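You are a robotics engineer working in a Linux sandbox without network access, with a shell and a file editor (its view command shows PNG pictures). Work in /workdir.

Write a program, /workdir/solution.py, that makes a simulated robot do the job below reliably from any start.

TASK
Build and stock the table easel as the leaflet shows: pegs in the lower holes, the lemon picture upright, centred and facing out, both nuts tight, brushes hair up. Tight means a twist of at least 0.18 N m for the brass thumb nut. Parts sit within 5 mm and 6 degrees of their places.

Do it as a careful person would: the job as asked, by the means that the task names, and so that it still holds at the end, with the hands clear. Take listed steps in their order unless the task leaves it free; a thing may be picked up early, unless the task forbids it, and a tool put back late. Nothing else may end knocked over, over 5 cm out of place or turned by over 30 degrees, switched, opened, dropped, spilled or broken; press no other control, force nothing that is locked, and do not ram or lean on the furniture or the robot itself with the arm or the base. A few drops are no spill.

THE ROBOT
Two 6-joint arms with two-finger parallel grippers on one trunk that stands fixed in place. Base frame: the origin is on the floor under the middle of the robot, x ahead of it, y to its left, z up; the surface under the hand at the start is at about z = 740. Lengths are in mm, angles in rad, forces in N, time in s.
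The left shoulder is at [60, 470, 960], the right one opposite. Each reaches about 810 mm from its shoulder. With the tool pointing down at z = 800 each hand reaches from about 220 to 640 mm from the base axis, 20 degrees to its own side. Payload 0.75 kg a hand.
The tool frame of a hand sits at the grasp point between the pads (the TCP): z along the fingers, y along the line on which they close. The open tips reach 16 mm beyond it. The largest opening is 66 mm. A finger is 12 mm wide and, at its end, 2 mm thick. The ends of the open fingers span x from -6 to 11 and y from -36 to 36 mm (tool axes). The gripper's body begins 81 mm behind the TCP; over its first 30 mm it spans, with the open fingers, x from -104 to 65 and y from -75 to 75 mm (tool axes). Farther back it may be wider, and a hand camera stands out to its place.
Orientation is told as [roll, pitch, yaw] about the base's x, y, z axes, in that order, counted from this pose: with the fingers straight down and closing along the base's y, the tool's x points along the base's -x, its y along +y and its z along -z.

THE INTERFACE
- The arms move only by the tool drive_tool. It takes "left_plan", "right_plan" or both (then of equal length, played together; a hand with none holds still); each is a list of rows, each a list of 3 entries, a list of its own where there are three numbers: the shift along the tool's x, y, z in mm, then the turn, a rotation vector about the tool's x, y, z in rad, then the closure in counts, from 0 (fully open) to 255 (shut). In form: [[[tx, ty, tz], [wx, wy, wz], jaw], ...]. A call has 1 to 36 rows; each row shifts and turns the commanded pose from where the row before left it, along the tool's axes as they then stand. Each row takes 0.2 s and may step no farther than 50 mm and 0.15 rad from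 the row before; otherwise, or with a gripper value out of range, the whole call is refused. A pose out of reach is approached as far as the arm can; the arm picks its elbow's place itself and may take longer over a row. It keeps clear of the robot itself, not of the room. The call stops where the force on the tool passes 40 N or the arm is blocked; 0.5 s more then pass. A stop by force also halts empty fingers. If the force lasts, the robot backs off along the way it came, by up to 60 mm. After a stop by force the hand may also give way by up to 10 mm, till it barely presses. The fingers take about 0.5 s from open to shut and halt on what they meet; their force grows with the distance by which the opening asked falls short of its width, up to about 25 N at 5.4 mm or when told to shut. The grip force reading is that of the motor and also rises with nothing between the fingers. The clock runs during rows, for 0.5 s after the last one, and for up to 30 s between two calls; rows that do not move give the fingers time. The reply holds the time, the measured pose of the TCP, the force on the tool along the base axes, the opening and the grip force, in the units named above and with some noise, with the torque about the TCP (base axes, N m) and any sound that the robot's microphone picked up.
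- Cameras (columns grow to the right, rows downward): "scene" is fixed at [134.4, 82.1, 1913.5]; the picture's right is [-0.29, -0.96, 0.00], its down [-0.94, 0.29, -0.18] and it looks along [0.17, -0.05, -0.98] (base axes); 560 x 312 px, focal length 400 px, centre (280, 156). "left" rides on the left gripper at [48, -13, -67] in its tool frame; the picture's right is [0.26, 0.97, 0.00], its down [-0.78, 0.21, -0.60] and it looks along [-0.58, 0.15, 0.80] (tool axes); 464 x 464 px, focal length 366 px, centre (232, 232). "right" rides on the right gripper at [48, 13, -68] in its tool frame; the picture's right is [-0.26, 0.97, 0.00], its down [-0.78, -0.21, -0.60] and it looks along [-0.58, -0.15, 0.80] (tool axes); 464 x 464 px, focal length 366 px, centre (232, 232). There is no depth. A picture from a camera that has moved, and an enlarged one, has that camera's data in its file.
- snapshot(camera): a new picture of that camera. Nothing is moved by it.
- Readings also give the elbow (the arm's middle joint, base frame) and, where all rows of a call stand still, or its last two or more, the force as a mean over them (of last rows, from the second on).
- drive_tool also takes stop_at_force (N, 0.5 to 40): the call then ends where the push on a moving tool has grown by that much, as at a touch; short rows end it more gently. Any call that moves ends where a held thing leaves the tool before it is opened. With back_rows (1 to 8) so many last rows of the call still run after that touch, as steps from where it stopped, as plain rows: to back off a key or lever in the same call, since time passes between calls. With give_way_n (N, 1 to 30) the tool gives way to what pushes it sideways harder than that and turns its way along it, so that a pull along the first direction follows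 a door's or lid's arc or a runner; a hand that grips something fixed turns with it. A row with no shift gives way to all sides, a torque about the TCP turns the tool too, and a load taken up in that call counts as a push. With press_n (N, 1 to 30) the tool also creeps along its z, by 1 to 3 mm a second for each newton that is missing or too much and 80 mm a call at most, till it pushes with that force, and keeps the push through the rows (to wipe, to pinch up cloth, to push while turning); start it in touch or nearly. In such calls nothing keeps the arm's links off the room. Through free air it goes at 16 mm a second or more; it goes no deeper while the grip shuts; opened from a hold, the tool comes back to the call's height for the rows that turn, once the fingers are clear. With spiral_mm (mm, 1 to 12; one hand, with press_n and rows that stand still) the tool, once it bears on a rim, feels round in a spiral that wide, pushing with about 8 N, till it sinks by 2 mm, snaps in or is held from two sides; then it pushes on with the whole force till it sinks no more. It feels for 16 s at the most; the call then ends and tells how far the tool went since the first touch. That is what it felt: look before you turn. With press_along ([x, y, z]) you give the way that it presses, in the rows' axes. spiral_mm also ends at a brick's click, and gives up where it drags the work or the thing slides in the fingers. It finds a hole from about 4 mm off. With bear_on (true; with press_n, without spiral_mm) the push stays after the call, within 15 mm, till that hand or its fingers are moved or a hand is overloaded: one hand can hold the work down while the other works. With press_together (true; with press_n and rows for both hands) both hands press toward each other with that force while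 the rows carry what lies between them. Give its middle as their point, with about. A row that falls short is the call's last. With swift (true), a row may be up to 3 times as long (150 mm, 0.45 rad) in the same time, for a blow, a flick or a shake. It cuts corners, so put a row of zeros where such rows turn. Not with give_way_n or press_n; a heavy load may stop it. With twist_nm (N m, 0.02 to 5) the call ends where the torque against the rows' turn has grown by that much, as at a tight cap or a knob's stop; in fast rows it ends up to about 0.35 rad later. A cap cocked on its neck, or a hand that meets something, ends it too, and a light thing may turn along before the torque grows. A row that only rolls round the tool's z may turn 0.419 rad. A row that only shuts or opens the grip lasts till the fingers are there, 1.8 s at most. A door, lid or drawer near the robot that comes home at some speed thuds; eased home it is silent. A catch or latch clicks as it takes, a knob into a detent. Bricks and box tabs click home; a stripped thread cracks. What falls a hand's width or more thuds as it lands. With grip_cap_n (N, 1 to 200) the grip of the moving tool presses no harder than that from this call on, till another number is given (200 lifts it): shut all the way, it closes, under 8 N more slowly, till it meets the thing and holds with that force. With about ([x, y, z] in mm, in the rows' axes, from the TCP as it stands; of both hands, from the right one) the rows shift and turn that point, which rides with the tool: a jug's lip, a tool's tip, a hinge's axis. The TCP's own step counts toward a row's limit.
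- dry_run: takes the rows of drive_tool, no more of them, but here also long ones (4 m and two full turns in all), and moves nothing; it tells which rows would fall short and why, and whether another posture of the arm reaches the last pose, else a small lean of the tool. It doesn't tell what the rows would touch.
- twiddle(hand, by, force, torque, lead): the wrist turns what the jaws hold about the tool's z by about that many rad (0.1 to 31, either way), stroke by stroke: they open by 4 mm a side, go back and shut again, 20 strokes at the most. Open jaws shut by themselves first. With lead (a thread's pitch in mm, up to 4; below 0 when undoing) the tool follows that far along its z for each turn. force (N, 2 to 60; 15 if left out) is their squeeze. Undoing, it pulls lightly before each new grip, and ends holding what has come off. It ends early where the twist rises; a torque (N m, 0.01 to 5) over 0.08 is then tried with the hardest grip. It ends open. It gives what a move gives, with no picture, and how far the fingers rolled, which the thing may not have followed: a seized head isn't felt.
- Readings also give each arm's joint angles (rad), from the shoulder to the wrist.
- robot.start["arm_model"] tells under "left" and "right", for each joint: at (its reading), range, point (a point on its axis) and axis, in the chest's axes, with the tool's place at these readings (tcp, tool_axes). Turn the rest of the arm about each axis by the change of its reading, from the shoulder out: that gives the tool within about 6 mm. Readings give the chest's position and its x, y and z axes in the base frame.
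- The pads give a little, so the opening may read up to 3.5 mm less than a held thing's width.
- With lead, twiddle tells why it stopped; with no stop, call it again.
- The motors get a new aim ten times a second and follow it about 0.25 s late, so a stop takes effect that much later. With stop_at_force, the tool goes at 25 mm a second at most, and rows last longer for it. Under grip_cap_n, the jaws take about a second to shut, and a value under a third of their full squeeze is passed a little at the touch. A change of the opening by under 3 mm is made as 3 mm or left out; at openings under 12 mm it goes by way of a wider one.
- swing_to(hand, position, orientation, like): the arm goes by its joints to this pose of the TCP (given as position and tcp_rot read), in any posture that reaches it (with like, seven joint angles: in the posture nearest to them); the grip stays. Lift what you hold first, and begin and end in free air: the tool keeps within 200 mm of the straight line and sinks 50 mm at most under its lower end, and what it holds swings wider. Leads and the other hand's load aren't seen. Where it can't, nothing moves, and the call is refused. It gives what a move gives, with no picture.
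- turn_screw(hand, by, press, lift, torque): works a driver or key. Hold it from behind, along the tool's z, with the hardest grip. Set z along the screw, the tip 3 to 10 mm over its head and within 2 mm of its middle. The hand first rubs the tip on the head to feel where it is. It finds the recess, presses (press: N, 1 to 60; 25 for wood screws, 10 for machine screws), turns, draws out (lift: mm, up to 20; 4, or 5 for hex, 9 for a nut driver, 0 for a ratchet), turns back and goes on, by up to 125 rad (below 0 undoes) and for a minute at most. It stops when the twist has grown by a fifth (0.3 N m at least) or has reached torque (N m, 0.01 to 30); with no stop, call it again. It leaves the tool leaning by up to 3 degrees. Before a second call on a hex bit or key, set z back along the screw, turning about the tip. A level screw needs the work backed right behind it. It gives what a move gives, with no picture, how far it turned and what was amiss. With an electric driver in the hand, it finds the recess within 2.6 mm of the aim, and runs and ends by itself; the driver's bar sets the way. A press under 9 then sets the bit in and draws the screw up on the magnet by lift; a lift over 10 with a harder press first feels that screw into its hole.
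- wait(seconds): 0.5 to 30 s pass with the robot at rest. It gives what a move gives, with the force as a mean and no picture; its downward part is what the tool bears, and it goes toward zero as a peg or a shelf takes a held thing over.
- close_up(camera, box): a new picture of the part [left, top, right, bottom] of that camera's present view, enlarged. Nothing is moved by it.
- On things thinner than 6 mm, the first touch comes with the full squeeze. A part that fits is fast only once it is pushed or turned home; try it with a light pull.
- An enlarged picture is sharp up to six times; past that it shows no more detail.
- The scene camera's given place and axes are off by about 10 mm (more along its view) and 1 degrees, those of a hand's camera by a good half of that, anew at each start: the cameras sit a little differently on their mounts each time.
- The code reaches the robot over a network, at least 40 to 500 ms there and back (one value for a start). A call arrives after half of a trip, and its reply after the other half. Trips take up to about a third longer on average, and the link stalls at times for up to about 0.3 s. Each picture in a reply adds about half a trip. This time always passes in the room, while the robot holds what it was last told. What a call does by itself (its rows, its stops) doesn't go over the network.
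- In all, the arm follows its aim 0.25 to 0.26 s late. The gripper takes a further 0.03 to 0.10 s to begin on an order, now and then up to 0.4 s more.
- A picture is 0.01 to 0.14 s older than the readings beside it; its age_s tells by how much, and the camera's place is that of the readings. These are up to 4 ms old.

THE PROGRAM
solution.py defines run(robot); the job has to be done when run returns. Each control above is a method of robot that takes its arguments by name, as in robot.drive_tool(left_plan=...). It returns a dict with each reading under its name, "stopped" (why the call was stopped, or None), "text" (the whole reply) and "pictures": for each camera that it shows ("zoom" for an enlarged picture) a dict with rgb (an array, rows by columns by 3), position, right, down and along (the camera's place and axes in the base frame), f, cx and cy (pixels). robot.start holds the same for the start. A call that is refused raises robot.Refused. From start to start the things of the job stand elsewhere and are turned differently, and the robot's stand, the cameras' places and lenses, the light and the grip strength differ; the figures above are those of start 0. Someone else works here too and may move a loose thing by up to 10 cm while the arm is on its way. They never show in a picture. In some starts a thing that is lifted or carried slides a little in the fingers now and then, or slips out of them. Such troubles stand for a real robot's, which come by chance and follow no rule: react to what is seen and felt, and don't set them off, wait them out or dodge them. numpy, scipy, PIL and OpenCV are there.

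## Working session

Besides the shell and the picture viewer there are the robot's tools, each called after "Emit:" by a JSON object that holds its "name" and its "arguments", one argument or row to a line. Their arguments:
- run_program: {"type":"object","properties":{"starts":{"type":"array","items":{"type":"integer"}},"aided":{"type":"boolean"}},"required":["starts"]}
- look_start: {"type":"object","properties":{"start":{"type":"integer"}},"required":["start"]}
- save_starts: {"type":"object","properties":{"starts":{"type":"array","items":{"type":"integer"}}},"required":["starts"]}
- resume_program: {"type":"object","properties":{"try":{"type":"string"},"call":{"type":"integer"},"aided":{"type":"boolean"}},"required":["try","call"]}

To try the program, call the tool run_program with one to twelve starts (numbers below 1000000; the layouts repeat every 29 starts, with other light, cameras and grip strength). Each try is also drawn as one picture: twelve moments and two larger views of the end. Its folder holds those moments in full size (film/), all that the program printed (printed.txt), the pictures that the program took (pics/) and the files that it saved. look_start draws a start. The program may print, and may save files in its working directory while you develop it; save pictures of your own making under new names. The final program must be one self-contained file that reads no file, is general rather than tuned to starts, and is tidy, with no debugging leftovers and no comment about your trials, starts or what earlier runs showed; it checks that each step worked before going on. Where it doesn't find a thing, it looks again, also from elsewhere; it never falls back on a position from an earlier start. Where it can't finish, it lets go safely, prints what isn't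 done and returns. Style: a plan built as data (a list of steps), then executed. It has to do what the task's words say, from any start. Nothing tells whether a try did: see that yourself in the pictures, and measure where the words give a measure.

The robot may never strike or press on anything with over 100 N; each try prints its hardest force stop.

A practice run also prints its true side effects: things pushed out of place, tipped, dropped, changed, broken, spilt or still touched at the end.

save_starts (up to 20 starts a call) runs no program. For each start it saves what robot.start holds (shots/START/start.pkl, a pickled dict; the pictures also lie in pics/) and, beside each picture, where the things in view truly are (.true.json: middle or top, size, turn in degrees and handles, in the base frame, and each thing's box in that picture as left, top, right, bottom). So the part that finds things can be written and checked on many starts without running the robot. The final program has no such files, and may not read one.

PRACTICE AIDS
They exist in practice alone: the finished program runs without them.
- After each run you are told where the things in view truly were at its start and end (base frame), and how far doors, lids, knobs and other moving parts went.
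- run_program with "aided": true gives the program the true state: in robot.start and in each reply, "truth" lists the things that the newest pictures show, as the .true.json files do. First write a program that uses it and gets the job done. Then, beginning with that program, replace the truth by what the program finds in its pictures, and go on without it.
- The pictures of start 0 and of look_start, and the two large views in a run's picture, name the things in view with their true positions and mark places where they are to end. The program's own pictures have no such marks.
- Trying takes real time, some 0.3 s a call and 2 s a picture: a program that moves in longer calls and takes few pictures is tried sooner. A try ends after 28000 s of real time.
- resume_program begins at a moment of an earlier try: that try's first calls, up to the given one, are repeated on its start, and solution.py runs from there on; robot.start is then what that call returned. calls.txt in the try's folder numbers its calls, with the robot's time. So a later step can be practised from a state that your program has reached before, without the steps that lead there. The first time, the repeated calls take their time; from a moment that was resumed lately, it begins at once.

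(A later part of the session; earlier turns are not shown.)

```bash
cd /workdir; ls; wc -l *.py
```

```text
__pycache__
caldata.pkl
caldata2.pkl
calfit.py
calfit2.py
calfit3.py
calposes.pkl
dev.py
errfit.py
fingfit.py
fric.py
geo_fit.pkl
geofit.py
kin.py
mont.py
parts.py
pics
runs
shots
solution.py
start0
v
vis.py
   50 calfit.py
   28 calfit2.py
    7 calfit3.py
   19 dev.py
   29 errfit.py
   42 fingfit.py
   14 fric.py
   92 geofit.py
   53 kin.py
   14 mont.py
   11 parts.py
   44 solution.py
  101 vis.py
  504 total
```

```bash
cd /workdir; cat kin.py dev.py vis.py parts.py
```

```text
import numpy as np
from scipy.spatial.transform import Rotation as Rot
DOWN=np.diag([-1.,1,-1])
SH={'left':np.array([60.,470,960]),'right':np.array([60.,-470,960])}
SG={'left':-1.,'right':1.}
LO=np.array([-3.054,-1.815,0.035,-3.054,-1.833,-3.054]);HI=np.array([3.054,1.222,3.107,3.054,2.199,3.054])
UA=np.array([59.55,0,300.]);FA=300.;HAND=199.8
def rx(a):c,s=np.cos(a),np.sin(a);return np.array([[1,0,0],[0,c,-s],[0,s,c]])
def ry(a):c,s=np.cos(a),np.sin(a);return np.array([[c,0,s],[0,1,0],[-s,0,c]])
def rz(a):c,s=np.cos(a),np.sin(a);return np.array([[c,-s,0],[s,c,0],[0,0,1]])
def pose(R=np.eye(3),p=(0,0,0)):
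    T=np.eye(4);T[:3,:3]=R;T[:3,3]=p;return T
def inv(T): return pose(T[:3,:3].T,-T[:3,:3].T@T[:3,3])
def rpy2R(r): return rz(r[2])@ry(r[1])@rx(r[0])@DOWN
def R2rpy(R): return Rot.from_matrix(R@DOWN).as_euler('xyz')
def rv(R): return Rot.from_matrix(R).as_rotvec()
def vr(w): return Rot.from_rotvec(w).as_matrix()
def frames(h,q):
    s=SG[h];R1=rz(s*q[0]);R2=R1@ry(q[1]);e=SH[h]+R2@UA;R3=R2@ry(q[2]);w=e+R3[:,2]*FA
    R4=R3@rz(s*q[3]);R5=R4@ry(q[4]);R6=R5@rz(s*q[5])
    return [(SH[h],R1),(SH[h],R2),(e,R3),(w,R4),(w,R5),(w,R6)]
def fk(h,q):
    w,R=frames(h,q)[-1];return pose(R,w+R[:,2]*HAND)
def ik(h,T):
    s=SG[h];w=T[:3,3]-T[:3,2]*HAND-SH[h];q1=np.arctan2(w[1],w[0]);r=np.hypot(w[0],w[1]);d=np.hypot(r,w[2])
    L=np.linalg.norm(UA);a0=np.arctan2(UA[0],UA[2]);c=(d*d-L*L-FA*FA)/(2*L*FA)
    if abs(c)>1:return []
    b=np.arccos(c);q2=np.arctan2(r,w[2])-np.arctan2(FA*np.sin(b),L+FA*c)-a0;q3=b+a0
    M=(rz(q1)@ry(q2+q3)).T@T[:3,:3];out=[]
    for g in(1,-1):
        q5=g*np.arccos(np.clip(M[2,2],-1,1));q4=np.arctan2(g*M[1,2],g*M[0,2]);q6=np.arctan2(g*M[2,1],-g*M[2,0])
        q=np.array([s*q1,q2,q3,s*q4,q5,s*q6])
        if (q>LO).all() and (q<HI).all():out.append(q)
    return out
def q6(a): return np.delete(np.array(a,float),2)
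def q7(q): return [float(x) for x in np.insert(q,2,0.)]
def rpose(r,h): return pose(rpy2R(r[h+'_tcp_rot']),r[h+'_position'])
def rows_between(A,B,jaw,step=30,turn=0.12):
    d=np.linalg.norm(B[:3,3]-A[:3,3]);w=rv(A[:3,:3].T@B[:3,:3]);n=max(1,int(np.ceil(max(d/step,np.linalg.norm(w)/turn))))
    rows=[];P=A
    for i in range(1,n+1):
        N=pose(A[:3,:3]@vr(w*i/n),A[:3,3]+(B[:3,3]-A[:3,3])*i/n);D=inv(P)@N
        rows.append([D[:3,3].tolist(),rv(D[:3,:3]).tolist(),jaw]);P=N
    return rows
if __name__=='__main__':
    import pickle
    for s in range(5):
        st=pickle.load(open(f'shots/{s}/start.pkl','rb'))
        for h in SH:
            q=q6(st['arm_model'][h]['at']);T=fk(h,q);Tr=rpose(st,h)
            print(h,np.round(T[:3,3]-Tr[:3,3],2),np.round(rv(T[:3,:3].T@Tr[:3,:3]),4),np.round(ik(h,T)[0]-q,5))
            p=st['pictures'][h];C=pose(np.array([p['right'],p['down'],p['along']]).T,p['position']);X=inv(T)@C
            print('   cam',np.round(X[:3,3],1),np.round(X[:3,:3].T,3).tolist())
import numpy as np,pickle
from kin import *
np.set_printoptions(precision=3,suppress=True,linewidth=200)
def camX(h):
    s=1 if h=='left' else -1
    R=np.array([[.257*s,.966,0],[-.775,.206*s,-.598],[-.578,.154*s,.802]]).T
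    u,_,v=np.linalg.svd(R);return pose(u@v,[47.5,-12.6*s,-67.4])
def look_pose(h,target,dirv,dist,q0):
    d=np.array(dirv,float);d/=np.linalg.norm(d);best=None
    a=np.cross(d,[0.3,1,0.1]);a/=np.linalg.norm(a);R=np.array([a,np.cross(d,a),d]).T
    for roll in np.arange(0,6.28,0.1):
        T=pose(R@rz(roll),np.array(target)-d*dist)@inv(camX(h))
        for q in ik(h,T):
            body=np.array([T@[x,y,z,1] for x in(-104,65) for y in(-75,75) for z in(-81,-200)])
            c=np.abs(q-q0).sum()*0.2+abs(q[3])+3*max(0,0.3-min((q-LO).min(),(HI-q).min()))+max(0,930-body[:,2].min())*0.05
            if best is None or c<best[0]:best=(c,T,q)
    return best
def swing(robot,h,T,q):
    return robot.swing_to(hand=h,position=T[:3,3].tolist(),orientation=R2rpy(T[:3,:3]).tolist(),like=q7(q))
import numpy as np,cv2
from scipy.spatial import ConvexHull
from kin import *
WOOD=(205,160,105);DARK=(105,68,52);TABLE=(105,135,100);WHITE=(215,205,195);BRASS=(200,145,45);BLACK=(42,42,42)
RED=(175,55,45);BLUE=(60,90,160);YELLOW=(235,180,45);GREEN=(65,125,55);TEAL=(55,115,120);STEEL=(160,160,145);HAIR=(135,70,30)
def move(T,P): return np.asarray(P,float)@T[:3,:3].T+T[:3,3]
def nudge(T,d): return T@pose(vr(d[3:]),d[:3])
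def gap(A,B):
    D=inv(A)@B;return np.r_[D[:3,3],rv(D[:3,:3])]
def box(x,y,z): return np.array([(a,b,c) for a in x for b in y for c in z],float)
def lathe(profile,at=(0,0),n=32):
    a=np.arange(n)*2*np.pi/n
    return np.vstack([np.c_[at[0]+r*np.cos(a),at[1]+r*np.sin(a),np.full(n,z)] for z,r in profile])
class Solid:
    def __init__(s,points,colour=BLACK,holes=(),edges=True):
        s.V=np.array(points,float);s.colour=np.array(colour,float);s.holes=[Solid(h) for h in holes]
        H=ConvexHull(s.V);eq=H.equations
        _,first=np.unique(np.round(eq,4)+0.0,axis=0,return_index=True);s.N,s.D=eq[first,:3],eq[first,3]
        E=[(*np.delete(f,k),i,j) for i,(f,nb) in enumerate(zip(H.simplices,H.neighbors)) for k,j in enumerate(nb) if i<j and eq[i,:3]@eq[j,:3]<0.99999]
        E=np.array(E);s.E,s.n0,s.n1=E[:,:2],eq[E[:,2],:3],eq[E[:,3],:3]
        s.sharp=(s.n0*s.n1).sum(1)<0.8;s.edges=edges
        s.mid=(s.V.min(0)+s.V.max(0))/2;s.radius=np.linalg.norm(s.V-s.mid,axis=1).max()
    def span(s,o,d):
        den=d@s.N.T;den[np.abs(den)<1e-9]=1e-9;t=-(s.N@o+s.D)/den
        tin=np.where(den<0,t,-1e9);face=tin.argmax(1)
        return tin[np.arange(len(d)),face],np.where(den>0,t,1e9).min(1),face
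class Body:
    def __init__(s,name,solids,T=None): s.name,s.solids,s.T=name,solids,np.eye(4) if T is None else T
def cast(origin,dirs,placed):
    n=len(dirs);depth=np.full(n,1e6);colour=np.full((n,3),np.nan);who=np.full(n,-1)
    for k,(solids,T) in enumerate(placed):
        o=(origin-T[:3,3])@T[:3,:3];D=dirs@T[:3,:3]
        for s in solids:
            v=s.mid-o;i=np.flatnonzero(v@v-(D@v)**2<s.radius**2)
            if not len(i):continue
            t,out,face=s.span(o,D[i]);shade=0.68+0.32*(s.N[face]@T[2,:3])
            for h in s.holes:
                a,b,_=h.span(o,D[i]);m=(a<=t+0.01)&(b>t);t=np.where(m,b,t);shade=np.where(m,0.35,shade)
            m=(t<out-0.01)&(t>0)&(t<depth[i]);i=i[m]
            depth[i],colour[i],who[i]=t[m],s.colour*shade[m,None],k
    return depth,colour,who
def tone(rgb):
    l=np.log(np.asarray(rgb,np.float32)+12)
    return np.stack([l.mean(-1)*0.6,l[...,0]-l[...,1],(l[...,0]+l[...,1])/2-l[...,2]],-1)
class Picture:
    def __init__(s,p):
        s.rgb=p['rgb'];s.f=p['f'];s.c=np.array([p['cx'],p['cy']])-0.5;s.size=np.array(s.rgb.shape[1::-1])
        u,_,v=np.linalg.svd(np.array([p['right'],p['down'],p['along']]).T);s.told=pose(u@v,p['position'])
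        s.smooth=cv2.GaussianBlur(s.rgb.astype(np.float32),(0,0),0.8)
    def px(s,Q): return Q[...,:2]/np.maximum(Q[...,2:],1e-3)*s.f+s.c
    def rays(s,uv):
        d=np.c_[(uv-s.c)/s.f,np.ones(len(uv))];return d/np.linalg.norm(d,axis=1,keepdims=True)
    def inside(s,uv,m=0): return ((uv>m)&(uv<s.size-1-m)).all(-1)
    def at(s,uv):
        uv=uv.astype(np.float32);return cv2.remap(s.smooth,uv[...,0],uv[...,1],cv2.INTER_LINEAR,borderMode=cv2.BORDER_REPLICATE)
def outline(pic,C,solids,T,placed,count=300):
    """visible edge samples of a body"""
    X=inv(C)@T;eye=inv(X)[:3,3];A=[];B=[];ID=[];base=0
    for s in solids:
        front0=((eye-s.V[s.E[:,0]])*s.n0).sum(1)>0;front1=((eye-s.V[s.E[:,0]])*s.n1).sum(1)>0
        for part,keep in [(s,((front0!=front1)|(front0&front1&s.sharp))&s.edges)]+[(h,h.sharp&s.edges) for h in s.holes]:
            A.append(part.V[part.E[keep,0]]);B.append(part.V[part.E[keep,1]]);ID.append(part.E[keep]+base);base+=len(part.V)
    A,B,ID=np.vstack(A),np.vstack(B),np.vstack(ID)
    if not len(A):return None
    L=np.linalg.norm(B-A,axis=1);cum=np.r_[0,np.cumsum(L)]
    n=count*6;u=(np.arange(n)+0.5)/n*cum[-1];e=np.searchsorted(cum,u)-1;fr=(u-cum[e])/L[e]
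    P=A[e]+(B-A)[e]*fr[:,None];Q=move(X,P);uv=pic.px(Q)
    t=pic.px(move(X,P+(B-A)[e]/L[e,None]*0.1))-uv;tl=np.linalg.norm(t,axis=1)
    i=np.flatnonzero((Q[:,2]>15)&pic.inside(uv,4)&(tl*Q[:,2]/pic.f>0.025))
    if not len(i):return None
    i=i[np.unique(np.linspace(0,len(i)-1,2*count).astype(int))]
    P,Q,uv,nrm=P[i],Q[i],uv[i],(t[i]/tl[i,None])[:,::-1]*[1,-1];dist=np.linalg.norm(Q,axis=1)
    d,col,who=cast(C[:3,3],pic.rays(np.vstack([uv-nrm*1.2,uv+nrm*1.2]))@C[:3,:3].T,placed)
    d,col=d.reshape(2,-1),tone(col).reshape(2,-1,3)
    slack=1.5+6*dist/pic.f
    step=col[1]-col[0];keep=(d.min(0)>dist-slack)&(np.abs(d-dist).min(0)<slack)&~(np.linalg.norm(step,axis=1)<0.07)
    if not keep.any():return None
    return dict(P=P[keep],uv=uv[keep],n=nrm[keep],step=step[keep],ID=ID[e[i]][keep],fr=fr[i][keep],sides=col[:,keep])
def responses(pic,S,reach):
    u=np.arange(-reach-1,reach+2);t=S['n'][:,::-1]*[1,-1]
    prof=sum(pic.at(S['uv'][:,None]+S['n'][:,None]*u[None,:,None]+k*t[:,None]) for k in(-1.5,0,1.5))/3
    F=tone(prof);g=(F[:,2:]-F[:,:-2])/2;size=np.linalg.norm(g,axis=2)
    way=S['step']/np.linalg.norm(S['step'],axis=1,keepdims=True);along=(g*way[:,None]).sum(2)
    score=np.where(np.isnan(along),size*0.7,np.maximum(along,0)**2/(size+1e-6))
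    return score,np.linalg.norm(prof[:,2:]-prof[:,:-2],axis=2)
def find_edges(pic,S,reach):
    score,raw=responses(pic,S,reach);u=np.arange(-reach,reach+1);r=np.arange(len(score))
    peak=np.zeros_like(score);m=score[:,1:-1];peak[:,1:-1]=m*((m>=score[:,:-2])&(m>score[:,2:]))
    k=(np.sqrt(np.minimum(peak,0.12))*np.exp(-0.5*(u/(0.8*reach))**2)).argmax(1);strength=peak[r,k]
    k=np.clip(k,2,len(u)-3);k=k+np.stack([raw[r,k-1],raw[r,k],raw[r,k+1]]).argmax(0)-1
    a,b,c=raw[r,k-1],raw[r,k],raw[r,k+1]
    return u[k]+np.clip((a-c)/(2*np.minimum(a-2*b+c,-1e-6)),-1,1),np.clip((strength-0.008)/0.025,0,1)
def draw(pic,C,placed,scale=1,only=None):
    im=cv2.resize(pic.rgb,None,fx=scale,fy=scale,interpolation=cv2.INTER_CUBIC)
    for k,(solids,T) in enumerate(placed):
        if only is not None and k not in only:continue
        S=outline(pic,C,solids,T,placed)
        if S is None:continue
        for p in S['uv']:
            x,y=((p+0.5)*scale).astype(int);im[y,x]=(255,0,255)
    return im
from vis import *
SOCKETS=[(10,120),(10,-20)];FEET,PLATE,TRAY,BAR=4,18,38,54
WELLS={'yellow':(-52,-100),'green':(-52,-150),'cup':(1,-125),'red':(55,-100),'blue':(55,-150)}
def base_solids():
    radius={'yellow':15.7,'green':15.7,'cup':23.6,'red':5.3,'blue':5.3}
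    S=[Solid(box((-75,75),(-175,175),(FEET,PLATE)),WOOD),
       Solid(box((-8,28),(-50,150),(PLATE,BAR)),WOOD,[box((x-7.1,x+7.1),(y-11.3,y+11.3),(PLATE,BAR)) for x,y in SOCKETS]),
       Solid(box((-74.4,74.4),(-174.3,-75.7),(PLATE,TRAY)),WOOD,[lathe([(PLATE+1,radius[k]),(TRAY,radius[k])],at) for k,at in WELLS.items()])]
    for k,r,c in(('yellow',21.2,YELLOW),('green',21.2,GREEN),('red',10.9,RED),('blue',10.9,BLUE)):
        S.append(Solid(lathe([(TRAY,r),(TRAY+.1,r)],WELLS[k]),c))
    return S
```

```bash
cd /workdir; cat geofit.py fingfit.py solution.py calfit.py errfit.py; ls runs shots v
```

```text
import pickle,sys
from vis import *
from PIL import Image
np.set_printoptions(precision=2,suppress=True,linewidth=200)
G=dict(pl=12,bx0=-10,bx1=26,by0=-50,by1=150,bz=54,sx=8,sy1=120,sy2=-20,sw=11.5,st=7.5,ty=-75,tz=36,rx=56,ry=-100,by=-150,hr=5.5,ri=6.5,ro=10.5,cx=1.5,cy=-125,cr=23.5,px=-52,yy=-100,gy=-150,pr=15.7,pi=17,po=21,
 ul=235,uc=2,uc2=2,uh1=55,uh2=95,uhr=4.3,usr=3,uw=11,ut=7,
 lt=12,lx0=-36,lx1=16,lw=6,hw=12.5,ht=8.5,lz=21,rr=3.7,rh=70,lh=70,
 kx0=-33,kx1=16,kz0=8,kw=12.5,kt=8.5,ka=45,kb=45,kax=10,kbx=-27,kax1=16,kbx0=-33,
 gs=4,gz=14,gr=7,gc=1.5,nr=12.7,nz=16,nt=12,nh=3.2,nz0=0.1,
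 pr0=15,pz=28,pr1=16,cr0=22,cr1=25,cw=23)
def shapes(g):
    g=type('g',(),g);S={}
    ring=lambda at,ri,ro,col:Solid(lathe([(g.tz,ro),(g.tz+.1,ro)],at),col,[lathe([(g.tz-.02,ri),(g.tz+.12,ri)],at)])
    well=lambda at,r:lathe([(g.pl+3,r),(g.tz,r)],at)
    S['base']=[Solid(box((-75,75),(-175,175),(0,g.pl)),WOOD),
      Solid(box((g.bx0,g.bx1),(g.by0,g.by1),(g.pl,g.bz)),WOOD,[box((g.sx-g.st,g.sx+g.st),(y-g.sw,y+g.sw),(g.pl+1,g.bz)) for y in(g.sy1,g.sy2)]),
      Solid(box((-75,75),(-175,g.ty),(g.pl,g.tz)),WOOD,[well((g.rx,g.ry),g.hr),well((g.rx,g.by),g.hr),well((g.cx,g.cy),g.cr),well((g.px,g.yy),g.pr),well((g.px,g.gy),g.pr)]),
      ring((g.rx,g.ry),g.ri,g.ro,RED),ring((g.rx,g.by),g.ri,g.ro,BLUE),ring((g.px,g.yy),g.pi,g.po,YELLOW),ring((g.px,g.gy),g.pi,g.po,GREEN)]
    bore=lambda z:lathe([(-g.ut,g.uhr),(g.ut,g.uhr)],(z,0),24)[:,::-1]
    S['upright']=[Solid(np.vstack([box((-g.ut,g.ut),(-g.uw,g.uw),(g.uc2,g.ul-g.uc2)),box((-g.ut+g.uc,g.ut-g.uc),(-g.uw+g.uc,g.uw-g.uc),(0,g.ul))]),WOOD,[bore(g.uh1),bore(g.uh2)]),Solid(lathe([(g.ul,g.usr),(261,g.usr)],n=16),BRASS)]
    S['ledge']=[Solid(box((g.lx0,g.lx1),(-105,105),(0,g.lt)),WOOD,[box((-g.ht,g.ht),(y-g.hw,y+g.hw),(0,g.lt)) for y in(-g.lh,g.lh)]),Solid(box((g.lx0,g.lx0+g.lw),(-105,105),(g.lt,g.lz)),WOOD)]
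    S['rail']=[Solid(box((-12,12),(-92,92),(0,14)),WOOD,[lathe([(0,g.rr),(14,g.rr)],(0,y),24) for y in(-g.rh,g.rh)])]
    S['clamp']=[Solid(box((g.kx0,g.kx1),(-95,95),(g.kz0,20)),DARK,[box((-g.kt,g.kt),(y-g.kw,y+g.kw),(g.kz0,20)) for y in(-70,70)]),Solid(box((g.kax,g.kax1),(-g.ka,g.ka),(0,g.kz0)),DARK),Solid(box((g.kbx0,g.kbx),(-g.kb,g.kb),(0,g.kz0)),DARK)]
    S['peg']=[Solid(lathe([(0,g.gs),(g.gz,g.gs)]),DARK),Solid(lathe([(g.gz,g.gr-1),(g.gz+g.gc,g.gr),(46-g.gc,g.gr),(46,g.gr-1)]),DARK)]
    S['nut']=[Solid(lathe([(g.nz0,g.nr),(g.nz-1,g.nr),(g.nz,g.nt)]),BRASS,[lathe([(0,g.nh),(g.nz,g.nh)])])]
    for n,c in(('green',GREEN),('yellow',YELLOW)):S[n]=[Solid(lathe([(0,g.pr0),(g.pz,g.pr0)]),c),Solid(lathe([(g.pz,g.pr1),(40,g.pr1)]),c)]
    S['cup']=[Solid(lathe([(0,g.cr0),(56,g.cr1)]),TEAL,[lathe([(3,g.cr0-2),(56,g.cw)])])]
    return S
def verts(solids): return np.vstack([p.V for s in solids for p in [s]+s.holes])
def on(x,y,yaw,off=(0,0,0)): return pose(rz(np.radians(yaw)),(x,y,740))@pose(np.eye(3),off)
lying=pose(ry(np.pi/2),(-130.5,0,7))
def fingers(h):
    return [Solid(np.array([[-8,s*31,18],[13,s*31,18],[-8,s*39,18],[13,s*39,18],[-32,s*30,-70],[32,s*30,-70],[-32,s*60,-70],[32,s*60,-70]]),BLACK,edges=False) for s in(1,-1)]
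bodies=[['base',on(464,50,0)],['upright',on(400,275,0)@lying],['upright',on(408,334,2)@lying],['ledge',on(369,493,119,(10,0,0))],['rail',on(394,390,90)],['clamp',on(360,-188,92,(8.5,0,0))],
 ['peg',on(596,-169,0)],['peg',on(471,-458,0)],['nut',on(249,67,0)],['nut',on(299,-487,0)],['green',on(300,-276,0)],['yellow',on(317,138,0)],['cup',on(292,-23,0)]]
table=([Solid(box((200,800),(-600,700),(720,740)),TABLE,edges=False)],np.eye(4))
def shift_search(pic,C,placed,idx,R):
    SS=[outline(pic,C,*placed[k],placed,200) for k in idx];SS=[S for S in SS if S is not None]
    if not SS:return C
    S={k:np.concatenate([s[k] for s in SS]) for k in('uv','n','step')}
    sc=np.minimum(responses(pic,S,int(R*1.5)+2)[0],0.06);sc=cv2.GaussianBlur(sc,(0,1),2.5)
    g=np.arange(-R,R+1,2);D=np.array([(a,b) for a in g for b in g])
    tot=sc[np.arange(len(sc))[None],np.rint(D@S['n'].T).astype(int)+int(R*1.5)+2].sum(1);d=D[tot.argmax()]
    return nudge(C,np.r_[0,0,0,d[1]/pic.f,-d[0]/pic.f,0])
if __name__=='__main__':
    L=pickle.load(open('runs/005_start0/geo0.pkl','rb'))
    from dev import camX
    cams=[[Picture(l[3]) for l in L[:5]]]+[[Picture(L[i][3]),Picture(L[i+1][3])] for i in range(5,len(L),2)]
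    hands=[None]+[L[i][0] for i in range(5,len(L),2)]
    Cs=[c[0].told.copy() for c in cams];names=list(G);g0=dict(G)
    from scipy.optimize import least_squares
    FX={'left':pose(np.eye(3),(4,1,2)),'right':pose(np.eye(3),(-3,1,-2))}
    def placed_for(i,S): return [(S[n],T) for n,T in bodies]+[table]+([] if hands[i] is None else [(fingers(0),Cs[i]@inv(camX(hands[i]))@FX[hands[i]])])
    S=shapes(G)
    for i,c in enumerate(cams):
        for R in ((60,12) if i==0 else (40,12)):Cs[i]=shift_search(c[0],Cs[i],placed_for(i,S),range(len(bodies)),R)
    nb,nc,ng=len(bodies),len(cams),len(names)
    for it,reach in enumerate([16,14,12,10,8,8,6,6,5,5,4,4,3,3,3]):
        S=shapes(G);free=it>=4;N=6*nc+3*nb+ng;H=np.zeros((N,N));b=np.zeros(N);allr=[]
        dV={n:np.zeros((ng,)+verts(S[n]).shape) for n in S}
        if free:
          for j,k in enumerate(names):
            S2=shapes({**G,k:G[k]+0.02})
            for n in S:dV[n][j]=(verts(S2[n])-verts(S[n]))/0.02
        for i,c in enumerate(cams):
            placed=placed_for(i,S)
            for pi,pic in enumerate(c):
                if it<2 and pi>0 and i>0:continue
                for k,(n,T) in enumerate(bodies):
                    O=outline(pic,Cs[i],S[n],T,placed,300 if n=='base' else 120)
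                    if O is None:continue
                    r,w=find_edges(pic,O,reach);X=inv(Cs[i])@T;Q=move(X,O['P'])
                    gq=np.c_[O['n'],-(O['n']*Q[:,:2]).sum(1)/Q[:,2]]*pic.f/Q[:,2:];gp=gq@X[:3,:3];gw=gq@Cs[i][:3,:3].T
                    J=np.zeros((len(r),N));J[:,6*i:6*i+6]=-np.c_[gq,np.cross(Q,gq)]
                    if k>0:J[:,6*nc+3*k:6*nc+3*k+3]=np.c_[gw[:,:2],np.cross(O['P']@T[:3,:3].T,gw)[:,2]]
                    dP=dV[n][:,O['ID'][:,0]]*(1-O['fr'])[None,:,None]+dV[n][:,O['ID'][:,1]]*O['fr'][None,:,None]
                    J[:,-ng:]=(dP*gp[None]).sum(2).T
                    w=w/(1+(r/(reach/4))**2)**2/(reach/4)**2*(1 if pic.f>500 else .5);H+=J.T@(J*w[:,None]);b+=J.T@(w*r);allr+=list(np.abs(r[w>0]))
        pr=np.r_[np.tile([1/8**2]*3+[1/0.05**2]*3,nc),np.tile([1/3**2,1/3**2,1/0.05**2],nb),np.full(ng,1/1.5**2)]
        d=np.linalg.solve(H+np.diag(pr),b);sd=np.sqrt(np.diag(np.linalg.inv(H+np.diag(pr))))
        for i in range(nc):Cs[i]=nudge(Cs[i],d[6*i:6*i+6])
        for k in range(nb):
            e=d[6*nc+3*k:][:3];T=bodies[k][1];bodies[k][1]=pose(rz(e[2])@T[:3,:3],T[:3,3]+[e[0],e[1],0])
        for j,k in enumerate(names):G[k]+=d[-ng+j]
        print(it,np.median(allr),np.mean(np.array(allr)<1))
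    print(', '.join(f'{k}={G[k]:.2f}'+('?' if sd[-ng+j]>.15 else '') for j,k in enumerate(names)))
    for n,T in bodies:print(n,T[:3,3],end=';')
    print()
    for i in range(nc):
        if i:d=gap(cams[i][0].told@inv(camX(hands[i])),Cs[i]@inv(camX(hands[i])));print(i,hands[i],d[:3],np.degrees(d[3:]))
        for j,pic in enumerate(cams[i]):Image.fromarray(draw(pic,Cs[i],placed_for(i,S),1)).save(f'v/g{i:02d}_{j}.png')
    pickle.dump((G,bodies,Cs),open('geo_fit.pkl','wb'))
import pickle
from vis import *
from dev import camX
from geofit import verts
from PIL import Image
np.set_printoptions(precision=2,suppress=True,linewidth=220)
F=dict(xa=-6,xb=6,za=16,zb=16,t=2,xa2=-24,xb2=24,xb3=24,t3=15,y2=0,y0=0)
def finger(g,w):
    g=type('g',(),g);P=np.array([[g.xa,g.y0,g.za],[g.xb,g.y0,g.zb],[g.xa+.5,g.t,g.za],[g.xb,g.t,g.zb],[g.xa2,g.y2,-30],[g.xb2,g.y2,-30],[g.xa2+8,g.t3-4,-30],[g.xb3,g.t3,-30]])+[0,w/2,0]
    out=[Solid(P*[1,s,1]) for s in(1,-1)]
    for s in out:
        s.sharp[:]=False;k=(s.V[s.E][:,:,2]>-29).any(1);s.E,s.n0,s.n1,s.sharp=s.E[k],s.n0[k],s.n1[k],s.sharp[k]
    return out
def coarse(pic,X,S):
    O=outline(pic,X,S,np.eye(4),[(S,np.eye(4))],100);sg=np.where(np.isnan(O['sides'][0,:,0]),-1,1)[:,None]
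    g=np.arange(-16,17,2.);D=np.array([(a,b,c) for a in g for b in g for c in g]);uv=pic.px(move(inv(X),O['P'])[None]-D[:,None])
    L=lambda p:np.log(pic.at(p).mean(-1)+12)
    sc=np.clip(L(uv+sg*O['n']*6)-L(uv-sg*O['n']*6),-.5,.5).mean(1);return nudge(X,np.r_[D[sc.argmax()],0,0,0])
cams=[]
for run in('008_start1','008_start4'):
    _,log,fing,_=pickle.load(open(f'runs/{run}/cal.pkl','rb'))
    for h in SH:
        V=[(w,Picture(p)) for hh,w,p in fing if hh==h and w>30][:3]+[(66,Picture(l[3])) for l in log if l[0]==h][:4]
        cams.append([h,V,coarse(V[0][1],camX(h),finger(F,66))])
names=[k for k in F if k not in('za','y0')];ng=len(names);I=np.eye(4)
for it,reach in enumerate([16,14,12,10,8,8,6,6,5,4,4,3,3,3]):
    N=6*len(cams)+ng;H=np.zeros((N,N));b=np.zeros(N);R=[]
    for i,(h,V,X) in enumerate(cams):
        for w,pic in V:
            S=finger(F,w);dV=np.array([(verts(finger({**F,k:F[k]+.02},w))-verts(S))/.02 for k in names])
            O=outline(pic,X,S,I,[(S,I)],150);O['step']=np.where(np.isnan(O['sides'][0,:,:1]),-1,1)*np.array([1.,0,0]);r,wt=find_edges(pic,O,reach)
            Q=move(inv(X),O['P']);gq=np.c_[O['n'],-(O['n']*Q[:,:2]).sum(1)/Q[:,2]]*pic.f/Q[:,2:];J=np.zeros((len(r),N));J[:,6*i:6*i+6]=-np.c_[gq,np.cross(Q,gq)]
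            dP=dV[:,O['ID'][:,0]]*(1-O['fr'])[None,:,None]+dV[:,O['ID'][:,1]]*O['fr'][None,:,None];J[:,-ng:]=(dP*(gq@X[:3,:3].T)[None]).sum(2).T
            wt=wt/(1+(r/(reach/4))**2)**2/(reach/4)**2/10;H+=J.T@(J*wt[:,None]);b+=J.T@(wt*r);R+=list(np.abs(r))
        pr=np.array([1/7**2]*3+[1/.008**2]*3);H[6*i:6*i+6,6*i:6*i+6]+=np.diag(pr);b[6*i:6*i+6]+=pr*gap(X,camX(h))
    H[-ng:,-ng:]+=np.eye(ng)/4;d=np.linalg.solve(H,b)
    for i,c in enumerate(cams):c[2]=nudge(c[2],d[6*i:6*i+6])
    for k,x in zip(names,d[-ng:]):F[k]+=x
print(np.median(R),np.mean(np.array(R)<1),{k:round(v,2) for k,v in F.items()})
for h,V,X in cams:D=X@inv(camX(h));print(h,D[:3,3],np.degrees(rv(D[:3,:3])))
ims=[draw(c[1][k][1],c[2],[(finger(F,c[1][k][0]),I)]) for c in cams for k in(0,2)]
Image.fromarray(np.vstack([np.hstack(ims[:4]),np.hstack(ims[4:])])).save('v/a.png')
import sys;sys.path.insert(0,'/workdir')
from dev import *
def run(robot):
    log=[];q={h:q6(robot.start[h+'_joint angles']) for h in SH}
    truth={t['name']:t for t in robot.start['truth']}
    def park(h):
        qq=np.array([-0.9,-0.5,1.7,0,1.5,0]);swing(robot,h,fk(h,qq),qq);q[h]=qq
    for h in SH:park(h)
    b=np.array([464,50,767.] if robot.start['left_position'][0]>345 else [514,100,767.])
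    rng=np.random.default_rng(int(robot.start['left_position'][1]));fing=[]
    for h in SH:
        n=0
        while n<(45 if h=='left' else 25):
            tgt=b+[rng.uniform(-30,30),rng.uniform(-130,60) if h=='left' else rng.uniform(-140,-60),0]
            d=np.array([rng.uniform(-.3,1.3),rng.uniform(-1.3,.6)*-SG[h],-1]);d/=np.linalg.norm(d)
            a=np.cross(d,[0.3,1,0.1]);a/=np.linalg.norm(a);R=np.array([a,np.cross(d,a),d]).T
            T=pose(R@rz(rng.uniform(0,6.28)),tgt-d*rng.uniform(250,380))@inv(camX(h))
            body=np.array([T@[x,y,z,1] for x in(-104,65) for y in(-75,75) for z in(-81,-200)])
            qs=[x for x in ik(h,T) if min((x-LO).min(),(HI-x).min())>.15 and x[2]>.4]
            if not qs or body[:,2].min()<930 or T[2,3]<945 or T[0,3]>b[0]+40 or body[:,0].max()>b[0]+130:continue
            qq=qs[rng.integers(len(qs))]
            path=[fk(h,q[h]+(qq-q[h])*s) for s in np.linspace(0,1,12)]
            if min(P[2,3] for P in path)<935 or max(P[0,3] for P in path)>b[0]+70:continue
            try:r=swing(robot,h,T,qq)
            except robot.Refused as e:continue
            q[h]=qq;n+=1;r=robot.wait(seconds=0.5)
            log.append((h,q6(r[h+'_joint angles']),dict(cmd=qq,F=r[h+'_force'],M=r[h+'_wrist_torque']),robot.snapshot(camera=h)['pictures'][h]))
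        qq=np.array([0.3,0.1,1.7,0,1.0,0]);swing(robot,h,fk(h,qq),qq)
        for jaw in (0,60,120,180,255,0):
            r=robot.drive_tool(**{h+'_plan':[[[0,0,0],[0,0,0],jaw]]*2})
            fing.append((h,r[h+'_grip_width'],robot.snapshot(camera=h)['pictures'][h]));print(jaw,r[h+'_grip_width'],r[h+'_grip_force'],r['time'])
        park(h)
    grip=[]
    if b[0]<470:
        Tl=pose(np.array([[0,0,1.],[-1,0,0],[0,-1,0]]).T@np.eye(3),[330,-30,1020]);Tl[:3,:3]=np.array([[0,0,1.],[-1,0,0],[0,-1,0]]).T
        for roll in (0,np.pi/2,np.pi-.3,-np.pi/2):
            T=Tl@pose(rz(roll));qs=ik('left',T)
            if not qs:print('no',roll);continue
            rl=swing(robot,'left',T,qs[0])
            for d in ([0.05,0.25,-1],[0.3,1,-0.5]):
                bb=look_pose('right',[330,50,1020],d,330,q['right'])
                if bb is None:print('none');continue
                r=swing(robot,'right',bb[1],bb[2]);grip.append((r,robot.snapshot(camera='right')['pictures']['right']))
    pickle.dump((b,log,fing,grip),open('cal.pkl','wb'))
import pickle,sys
from geofit import *
from dev import camX
from scipy.optimize import least_squares
G.update(pl=16,bx0=-8,bx1=28,sx=10,tz=38,rx=55,cx=0.5,sw=11.4,st=7.4,hr=5.4,ri=6.3,ro=11,pi=16.5,po=21.2,pr=15.7,cr=23.7)
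def jac(pic,C,T,O):
    X=inv(C)@T;Q=move(X,O['P']);gq=np.c_[O['n'],-(O['n']*Q[:,:2]).sum(1)/Q[:,2]]*pic.f/Q[:,2:];return -np.c_[gq,np.cross(Q,gq)],gq@X[:3,:3]
def big_fingers(): return [Solid(np.array([[-12,s*25,22],[17,s*25,22],[-12,s*45,22],[17,s*45,22],[-36,s*24,-60],[36,s*24,-60],[-36,s*66,-60],[36,s*66,-60]]),BLACK,edges=False) for s in(1,-1)]
BF=big_fingers()
def pnp(pic,C,h,S,T,reaches,search):
    pl=lambda C:[(S,T),table2,(BF,C@inv(camX(h)))]
    if search:C=shift_search(pic,C,pl(C),[0],search)
    for reach in reaches:
        O=outline(pic,C,S,T,pl(C),300)
        if O is None:return C,0
        r,w0=find_edges(pic,O,reach);J,_=jac(pic,C,T,O);d=np.zeros(6)
        for k in range(4):
            s=reach/(2+k);w=w0/(1+((r-J@d)/s)**2)**2/s**2
            d=np.linalg.solve(J.T@(J*w[:,None])+np.diag([1/5**2]*3+[1/0.03**2]*3),J.T@(w*r))
        C=nudge(C,d)
    return C,np.mean((np.abs(r-J@d)<0.7)&(w0>0.3))
table2=([Solid(box((200,900),(-600,800),(720,740)),TABLE,edges=False)],np.eye(4))
def model(h,q,p,extra=None): return fk(h,q+p[:6])@pose(vr(p[9:12]),p[6:9])@camX(h)
if __name__=='__main__':
    S=shapes(G)['base'];data=[]
    for run in ('008_start1','008_start4'):
        b,log,_,_=pickle.load(open(f'runs/{run}/cal.pkl','rb'));T=on(b[0],b[1],0)
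        for h in SH:
            V=[(q,e,Picture(p)) for hh,q,e,p in log if hh==h]
            res=[pnp(pic,pic.told,h,S,T,[16,12,8,6,4,3],40) for q,e,pic in V]
            for rep in range(2):
                def f(p):return np.r_[np.concatenate([gap(model(h,q,p),C)*[.3,.3,.3,100,100,100]*(sc>.6) for (q,e,pic),(C,sc) in zip(V,res)]),p[:6]*10,p[6:9]/10,p[9:]*30]
                p=least_squares(f,np.zeros(12),loss='soft_l1',f_scale=.5).x
                res=[max(r,pnp(pic,model(h,q,p),h,S,T,[8,6,4,3,3],10),key=lambda x:x[1]) for (q,e,pic),r in zip(V,res)]
            print(run,h,np.degrees(p[:6]),p[6:9],np.degrees(p[9:]),np.percentile([r[1] for r in res],[0,10,50,90]))
            data+=[[run,h,q,e,pic,C,sc,T] for (q,e,pic),(C,sc) in zip(V,res)]
    names='pl bx0 bx1 by0 by1 bz sx sy1 sy2 sw st ty tz rx ry by hr ri ro cx cy cr px yy gy pr pi po'.split();ng=len(names)
    for it in range(5):
        S=shapes(G)['base'];dV=np.array([(verts(shapes({**G,k:G[k]+.02})['base'])-verts(S))/.02 for k in names]);H=np.zeros((ng,ng));bb=np.zeros(ng)
        for D in data:
            run,h,q,e,pic,C,sc,T=D;C,sc=pnp(pic,C,h,S,T,[3,3],0);D[5:7]=C,sc
            if sc<.6:continue
            O=outline(pic,C,S,T,[(S,T),table2,(BF,C@inv(camX(h)))],400);r,w=find_edges(pic,O,3);J,gp=jac(pic,C,T,O)
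            dP=dV[:,O['ID'][:,0]]*(1-O['fr'])[None,:,None]+dV[:,O['ID'][:,1]]*O['fr'][None,:,None];K=(dP*gp[None]).sum(2).T
            w=w/(1+(r/.7)**2)**2;A=np.linalg.inv(J.T@(J*w[:,None])+np.eye(6)*1e-3);B=K.T@(J*w[:,None])
            H+=K.T@(K*w[:,None])-B@A@B.T;bb+=K.T@(w*r)-B@A@J.T@(w*r)
        d=np.linalg.solve(H+np.eye(ng),bb)
        for k,x in zip(names,d):G[k]+=x
    print(', '.join(f'{k}={G[k]:.2f}' for k in names),np.percentile([D[6] for D in data],[0,10,50,90]))
    pickle.dump(data,open('caldata.pkl','wb'))
import pickle
from vis import *
from dev import camX
from scipy.optimize import least_squares
np.set_printoptions(precision=2,suppress=True,linewidth=220)
data=pickle.load(open('calposes.pkl','rb'))
def axes(h,q):
    F=frames(h,q);s=SG[h];return np.array([f[0] for f in F]),np.array([F[0][1][:,2]*s,F[1][1][:,1],F[2][1][:,1],F[3][1][:,2]*s,F[4][1][:,1],F[5][1][:,2]*s]),F
def grav(h,q,com=(0,0,90)):
    P,A,F=axes(h,q);m=[(0.8,F[1][0]+F[1][1]@[20,0,200],1),(0.7,F[2][0]+F[2][1]@[0,0,160],2),(0.9,F[5][0]+F[5][1]@np.array(com),5)]
    return np.array([sum(A[j]@np.cross(c-P[j],[0,0,-9.8e-3*mm]) for mm,c,k in m if k>=j) for j in range(6)])
def run(V,h,feat,label,show=False):
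    Fs=[feat(q,e) for q,e,C in V];k=Fs[0].shape[0]
    def g(p): return np.array([gap(fk(h,q+(p[9:].reshape(k,6)*F).sum(0))@pose(vr(p[3:6]),p[:3]),pose(rz(p[8]),[p[6],p[7],0])@C@inv(camX(h))) for (q,e,C),F in zip(V,Fs)])
    f=lambda p:np.r_[(g(p)*[1,1,1,300,300,300]).ravel(),p[:3]/10,p[3:6]*30,p[6:8]/.5,p[8]*300,p[9:]*5]
    p=least_squares(f,np.zeros(9+6*k),loss='soft_l1',f_scale=1).x;r=g(p)
    print(f'  {label:14s} rms pos',np.sqrt((r[:,:3]**2).mean(0)),'deg',np.degrees(np.sqrt((r[:,3:]**2).mean(0))))
    if show:print(p[:3],np.degrees(p[3:6]),p[6:8]);print(np.degrees(p[9:].reshape(k,6)))
    return p,r
if __name__=='__main__':
  for rn,h in [('008_start1','left'),('008_start4','left'),('008_start1','right')]:
    V=[(q,e,C) for r,hh,q,e,C,sc in data if r==rn and hh==h and sc>.7];print(rn,h,len(V));one=np.ones(6)
    run(V,h,lambda q,e:np.array([one]),'offset',True)
    run(V,h,lambda q,e:np.array([one,grav(h,q)]),'+grav',True)
    run(V,h,lambda q,e:np.array([one,np.tanh(grav(h,q)/.05)]),'+sign grav')
    run(V,h,lambda q,e:np.array([one,np.tanh((e['cmd']-q)/.003)]),'+dir')
    run(V,h,lambda q,e:np.array([one,q]),'+gain')
    run(V,h,lambda q,e:np.array([one,np.sin(q),np.cos(q)]),'+sincos')
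    run(V,h,lambda q,e:np.array([one,grav(h,q),np.tanh(grav(h,q)/.05),np.tanh((e['cmd']-q)/.003),np.sin(q),np.cos(q)]),'all',True)
runs:
002_start1
003_start1
004_start0
005_start0
006_start0
006_start1
006_start4
007_start0
007_start1
007_start4
008_start0
008_start1
008_start4

shots:
0
1
10
11
12
13
14
15
16
17
18
19
2
3
4
5
6
7
8
9

v:
a.png
b.png
c.png
d.png
g00_0.png
g00_1.png
g00_2.png
g00_3.png
g00_4.png
g01_0.png
g01_1.png
g02_0.png
g02_1.png
g03_0.png
g03_1.png
g04_0.png
g04_1.png
g05_0.png
g05_1.png
g06_0.png
g06_1.png
g07_0.png
g07_1.png
g08_0.png
g08_1.png
g09_0.png
g09_1.png
g10_0.png
g10_1.png
g11_0.png
g11_1.png
g12_0.png
g12_1.png
g13_0.png
g13_1.png
g14_0.png
g14_1.png
g15_0.png
g15_1.png
g16_0.png
g16_1.png
g17_0.png
g17_1.png
g18_0.png
g18_1.png
g19_0.png
g19_1.png
g20_0.png
g20_1.png
k0.png
k1.png
k2.png
k3.png
```

Emit:
{"name": "look_start", "arguments": {
  "start": 0
}}

```text
time: 0.0
left_position: [349.9, 38.7, 957.7]
left_tcp_rot: [0.019, 0.014, -0.007]
left_force: [0.3, -0.6, 0.6]
left_wrist_torque: [0.02, -0.04, 0.01]
left_grip_width: 66.0
left_grip_force: 0.1
left_joint angles: [0.979, 0.63, 0.0, 0.974, 0.002, 1.562, 0.97]
left_elbow: [185.0, 282.9, 1167.0]
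right_position: [394.3, -337.0, 1051.3]
right_tcp_rot: [-0.005, 0.017, 0.004]
right_force: [0.1, -0.8, -0.9]
right_wrist_torque: [-0.01, -0.02, 0.01]
right_grip_width: 66.0
right_grip_force: 0.0
right_joint angles: [0.377, 0.014, 0.0, 1.583, 0.002, 1.564, 0.372]
right_elbow: [118.9, -446.9, 1259.0]
chest position: [-0.0, 0.0, 959.8]
chest axes: [[1.0, 0.0, 0.0], [0.0, 1.0, 0.0], [0.0, 0.0, 1.0]]
pictures: runs/009_start0/pics/000_scene.png, runs/009_start0/pics/000_right.png, runs/009_start0/pics/000_left.png
```

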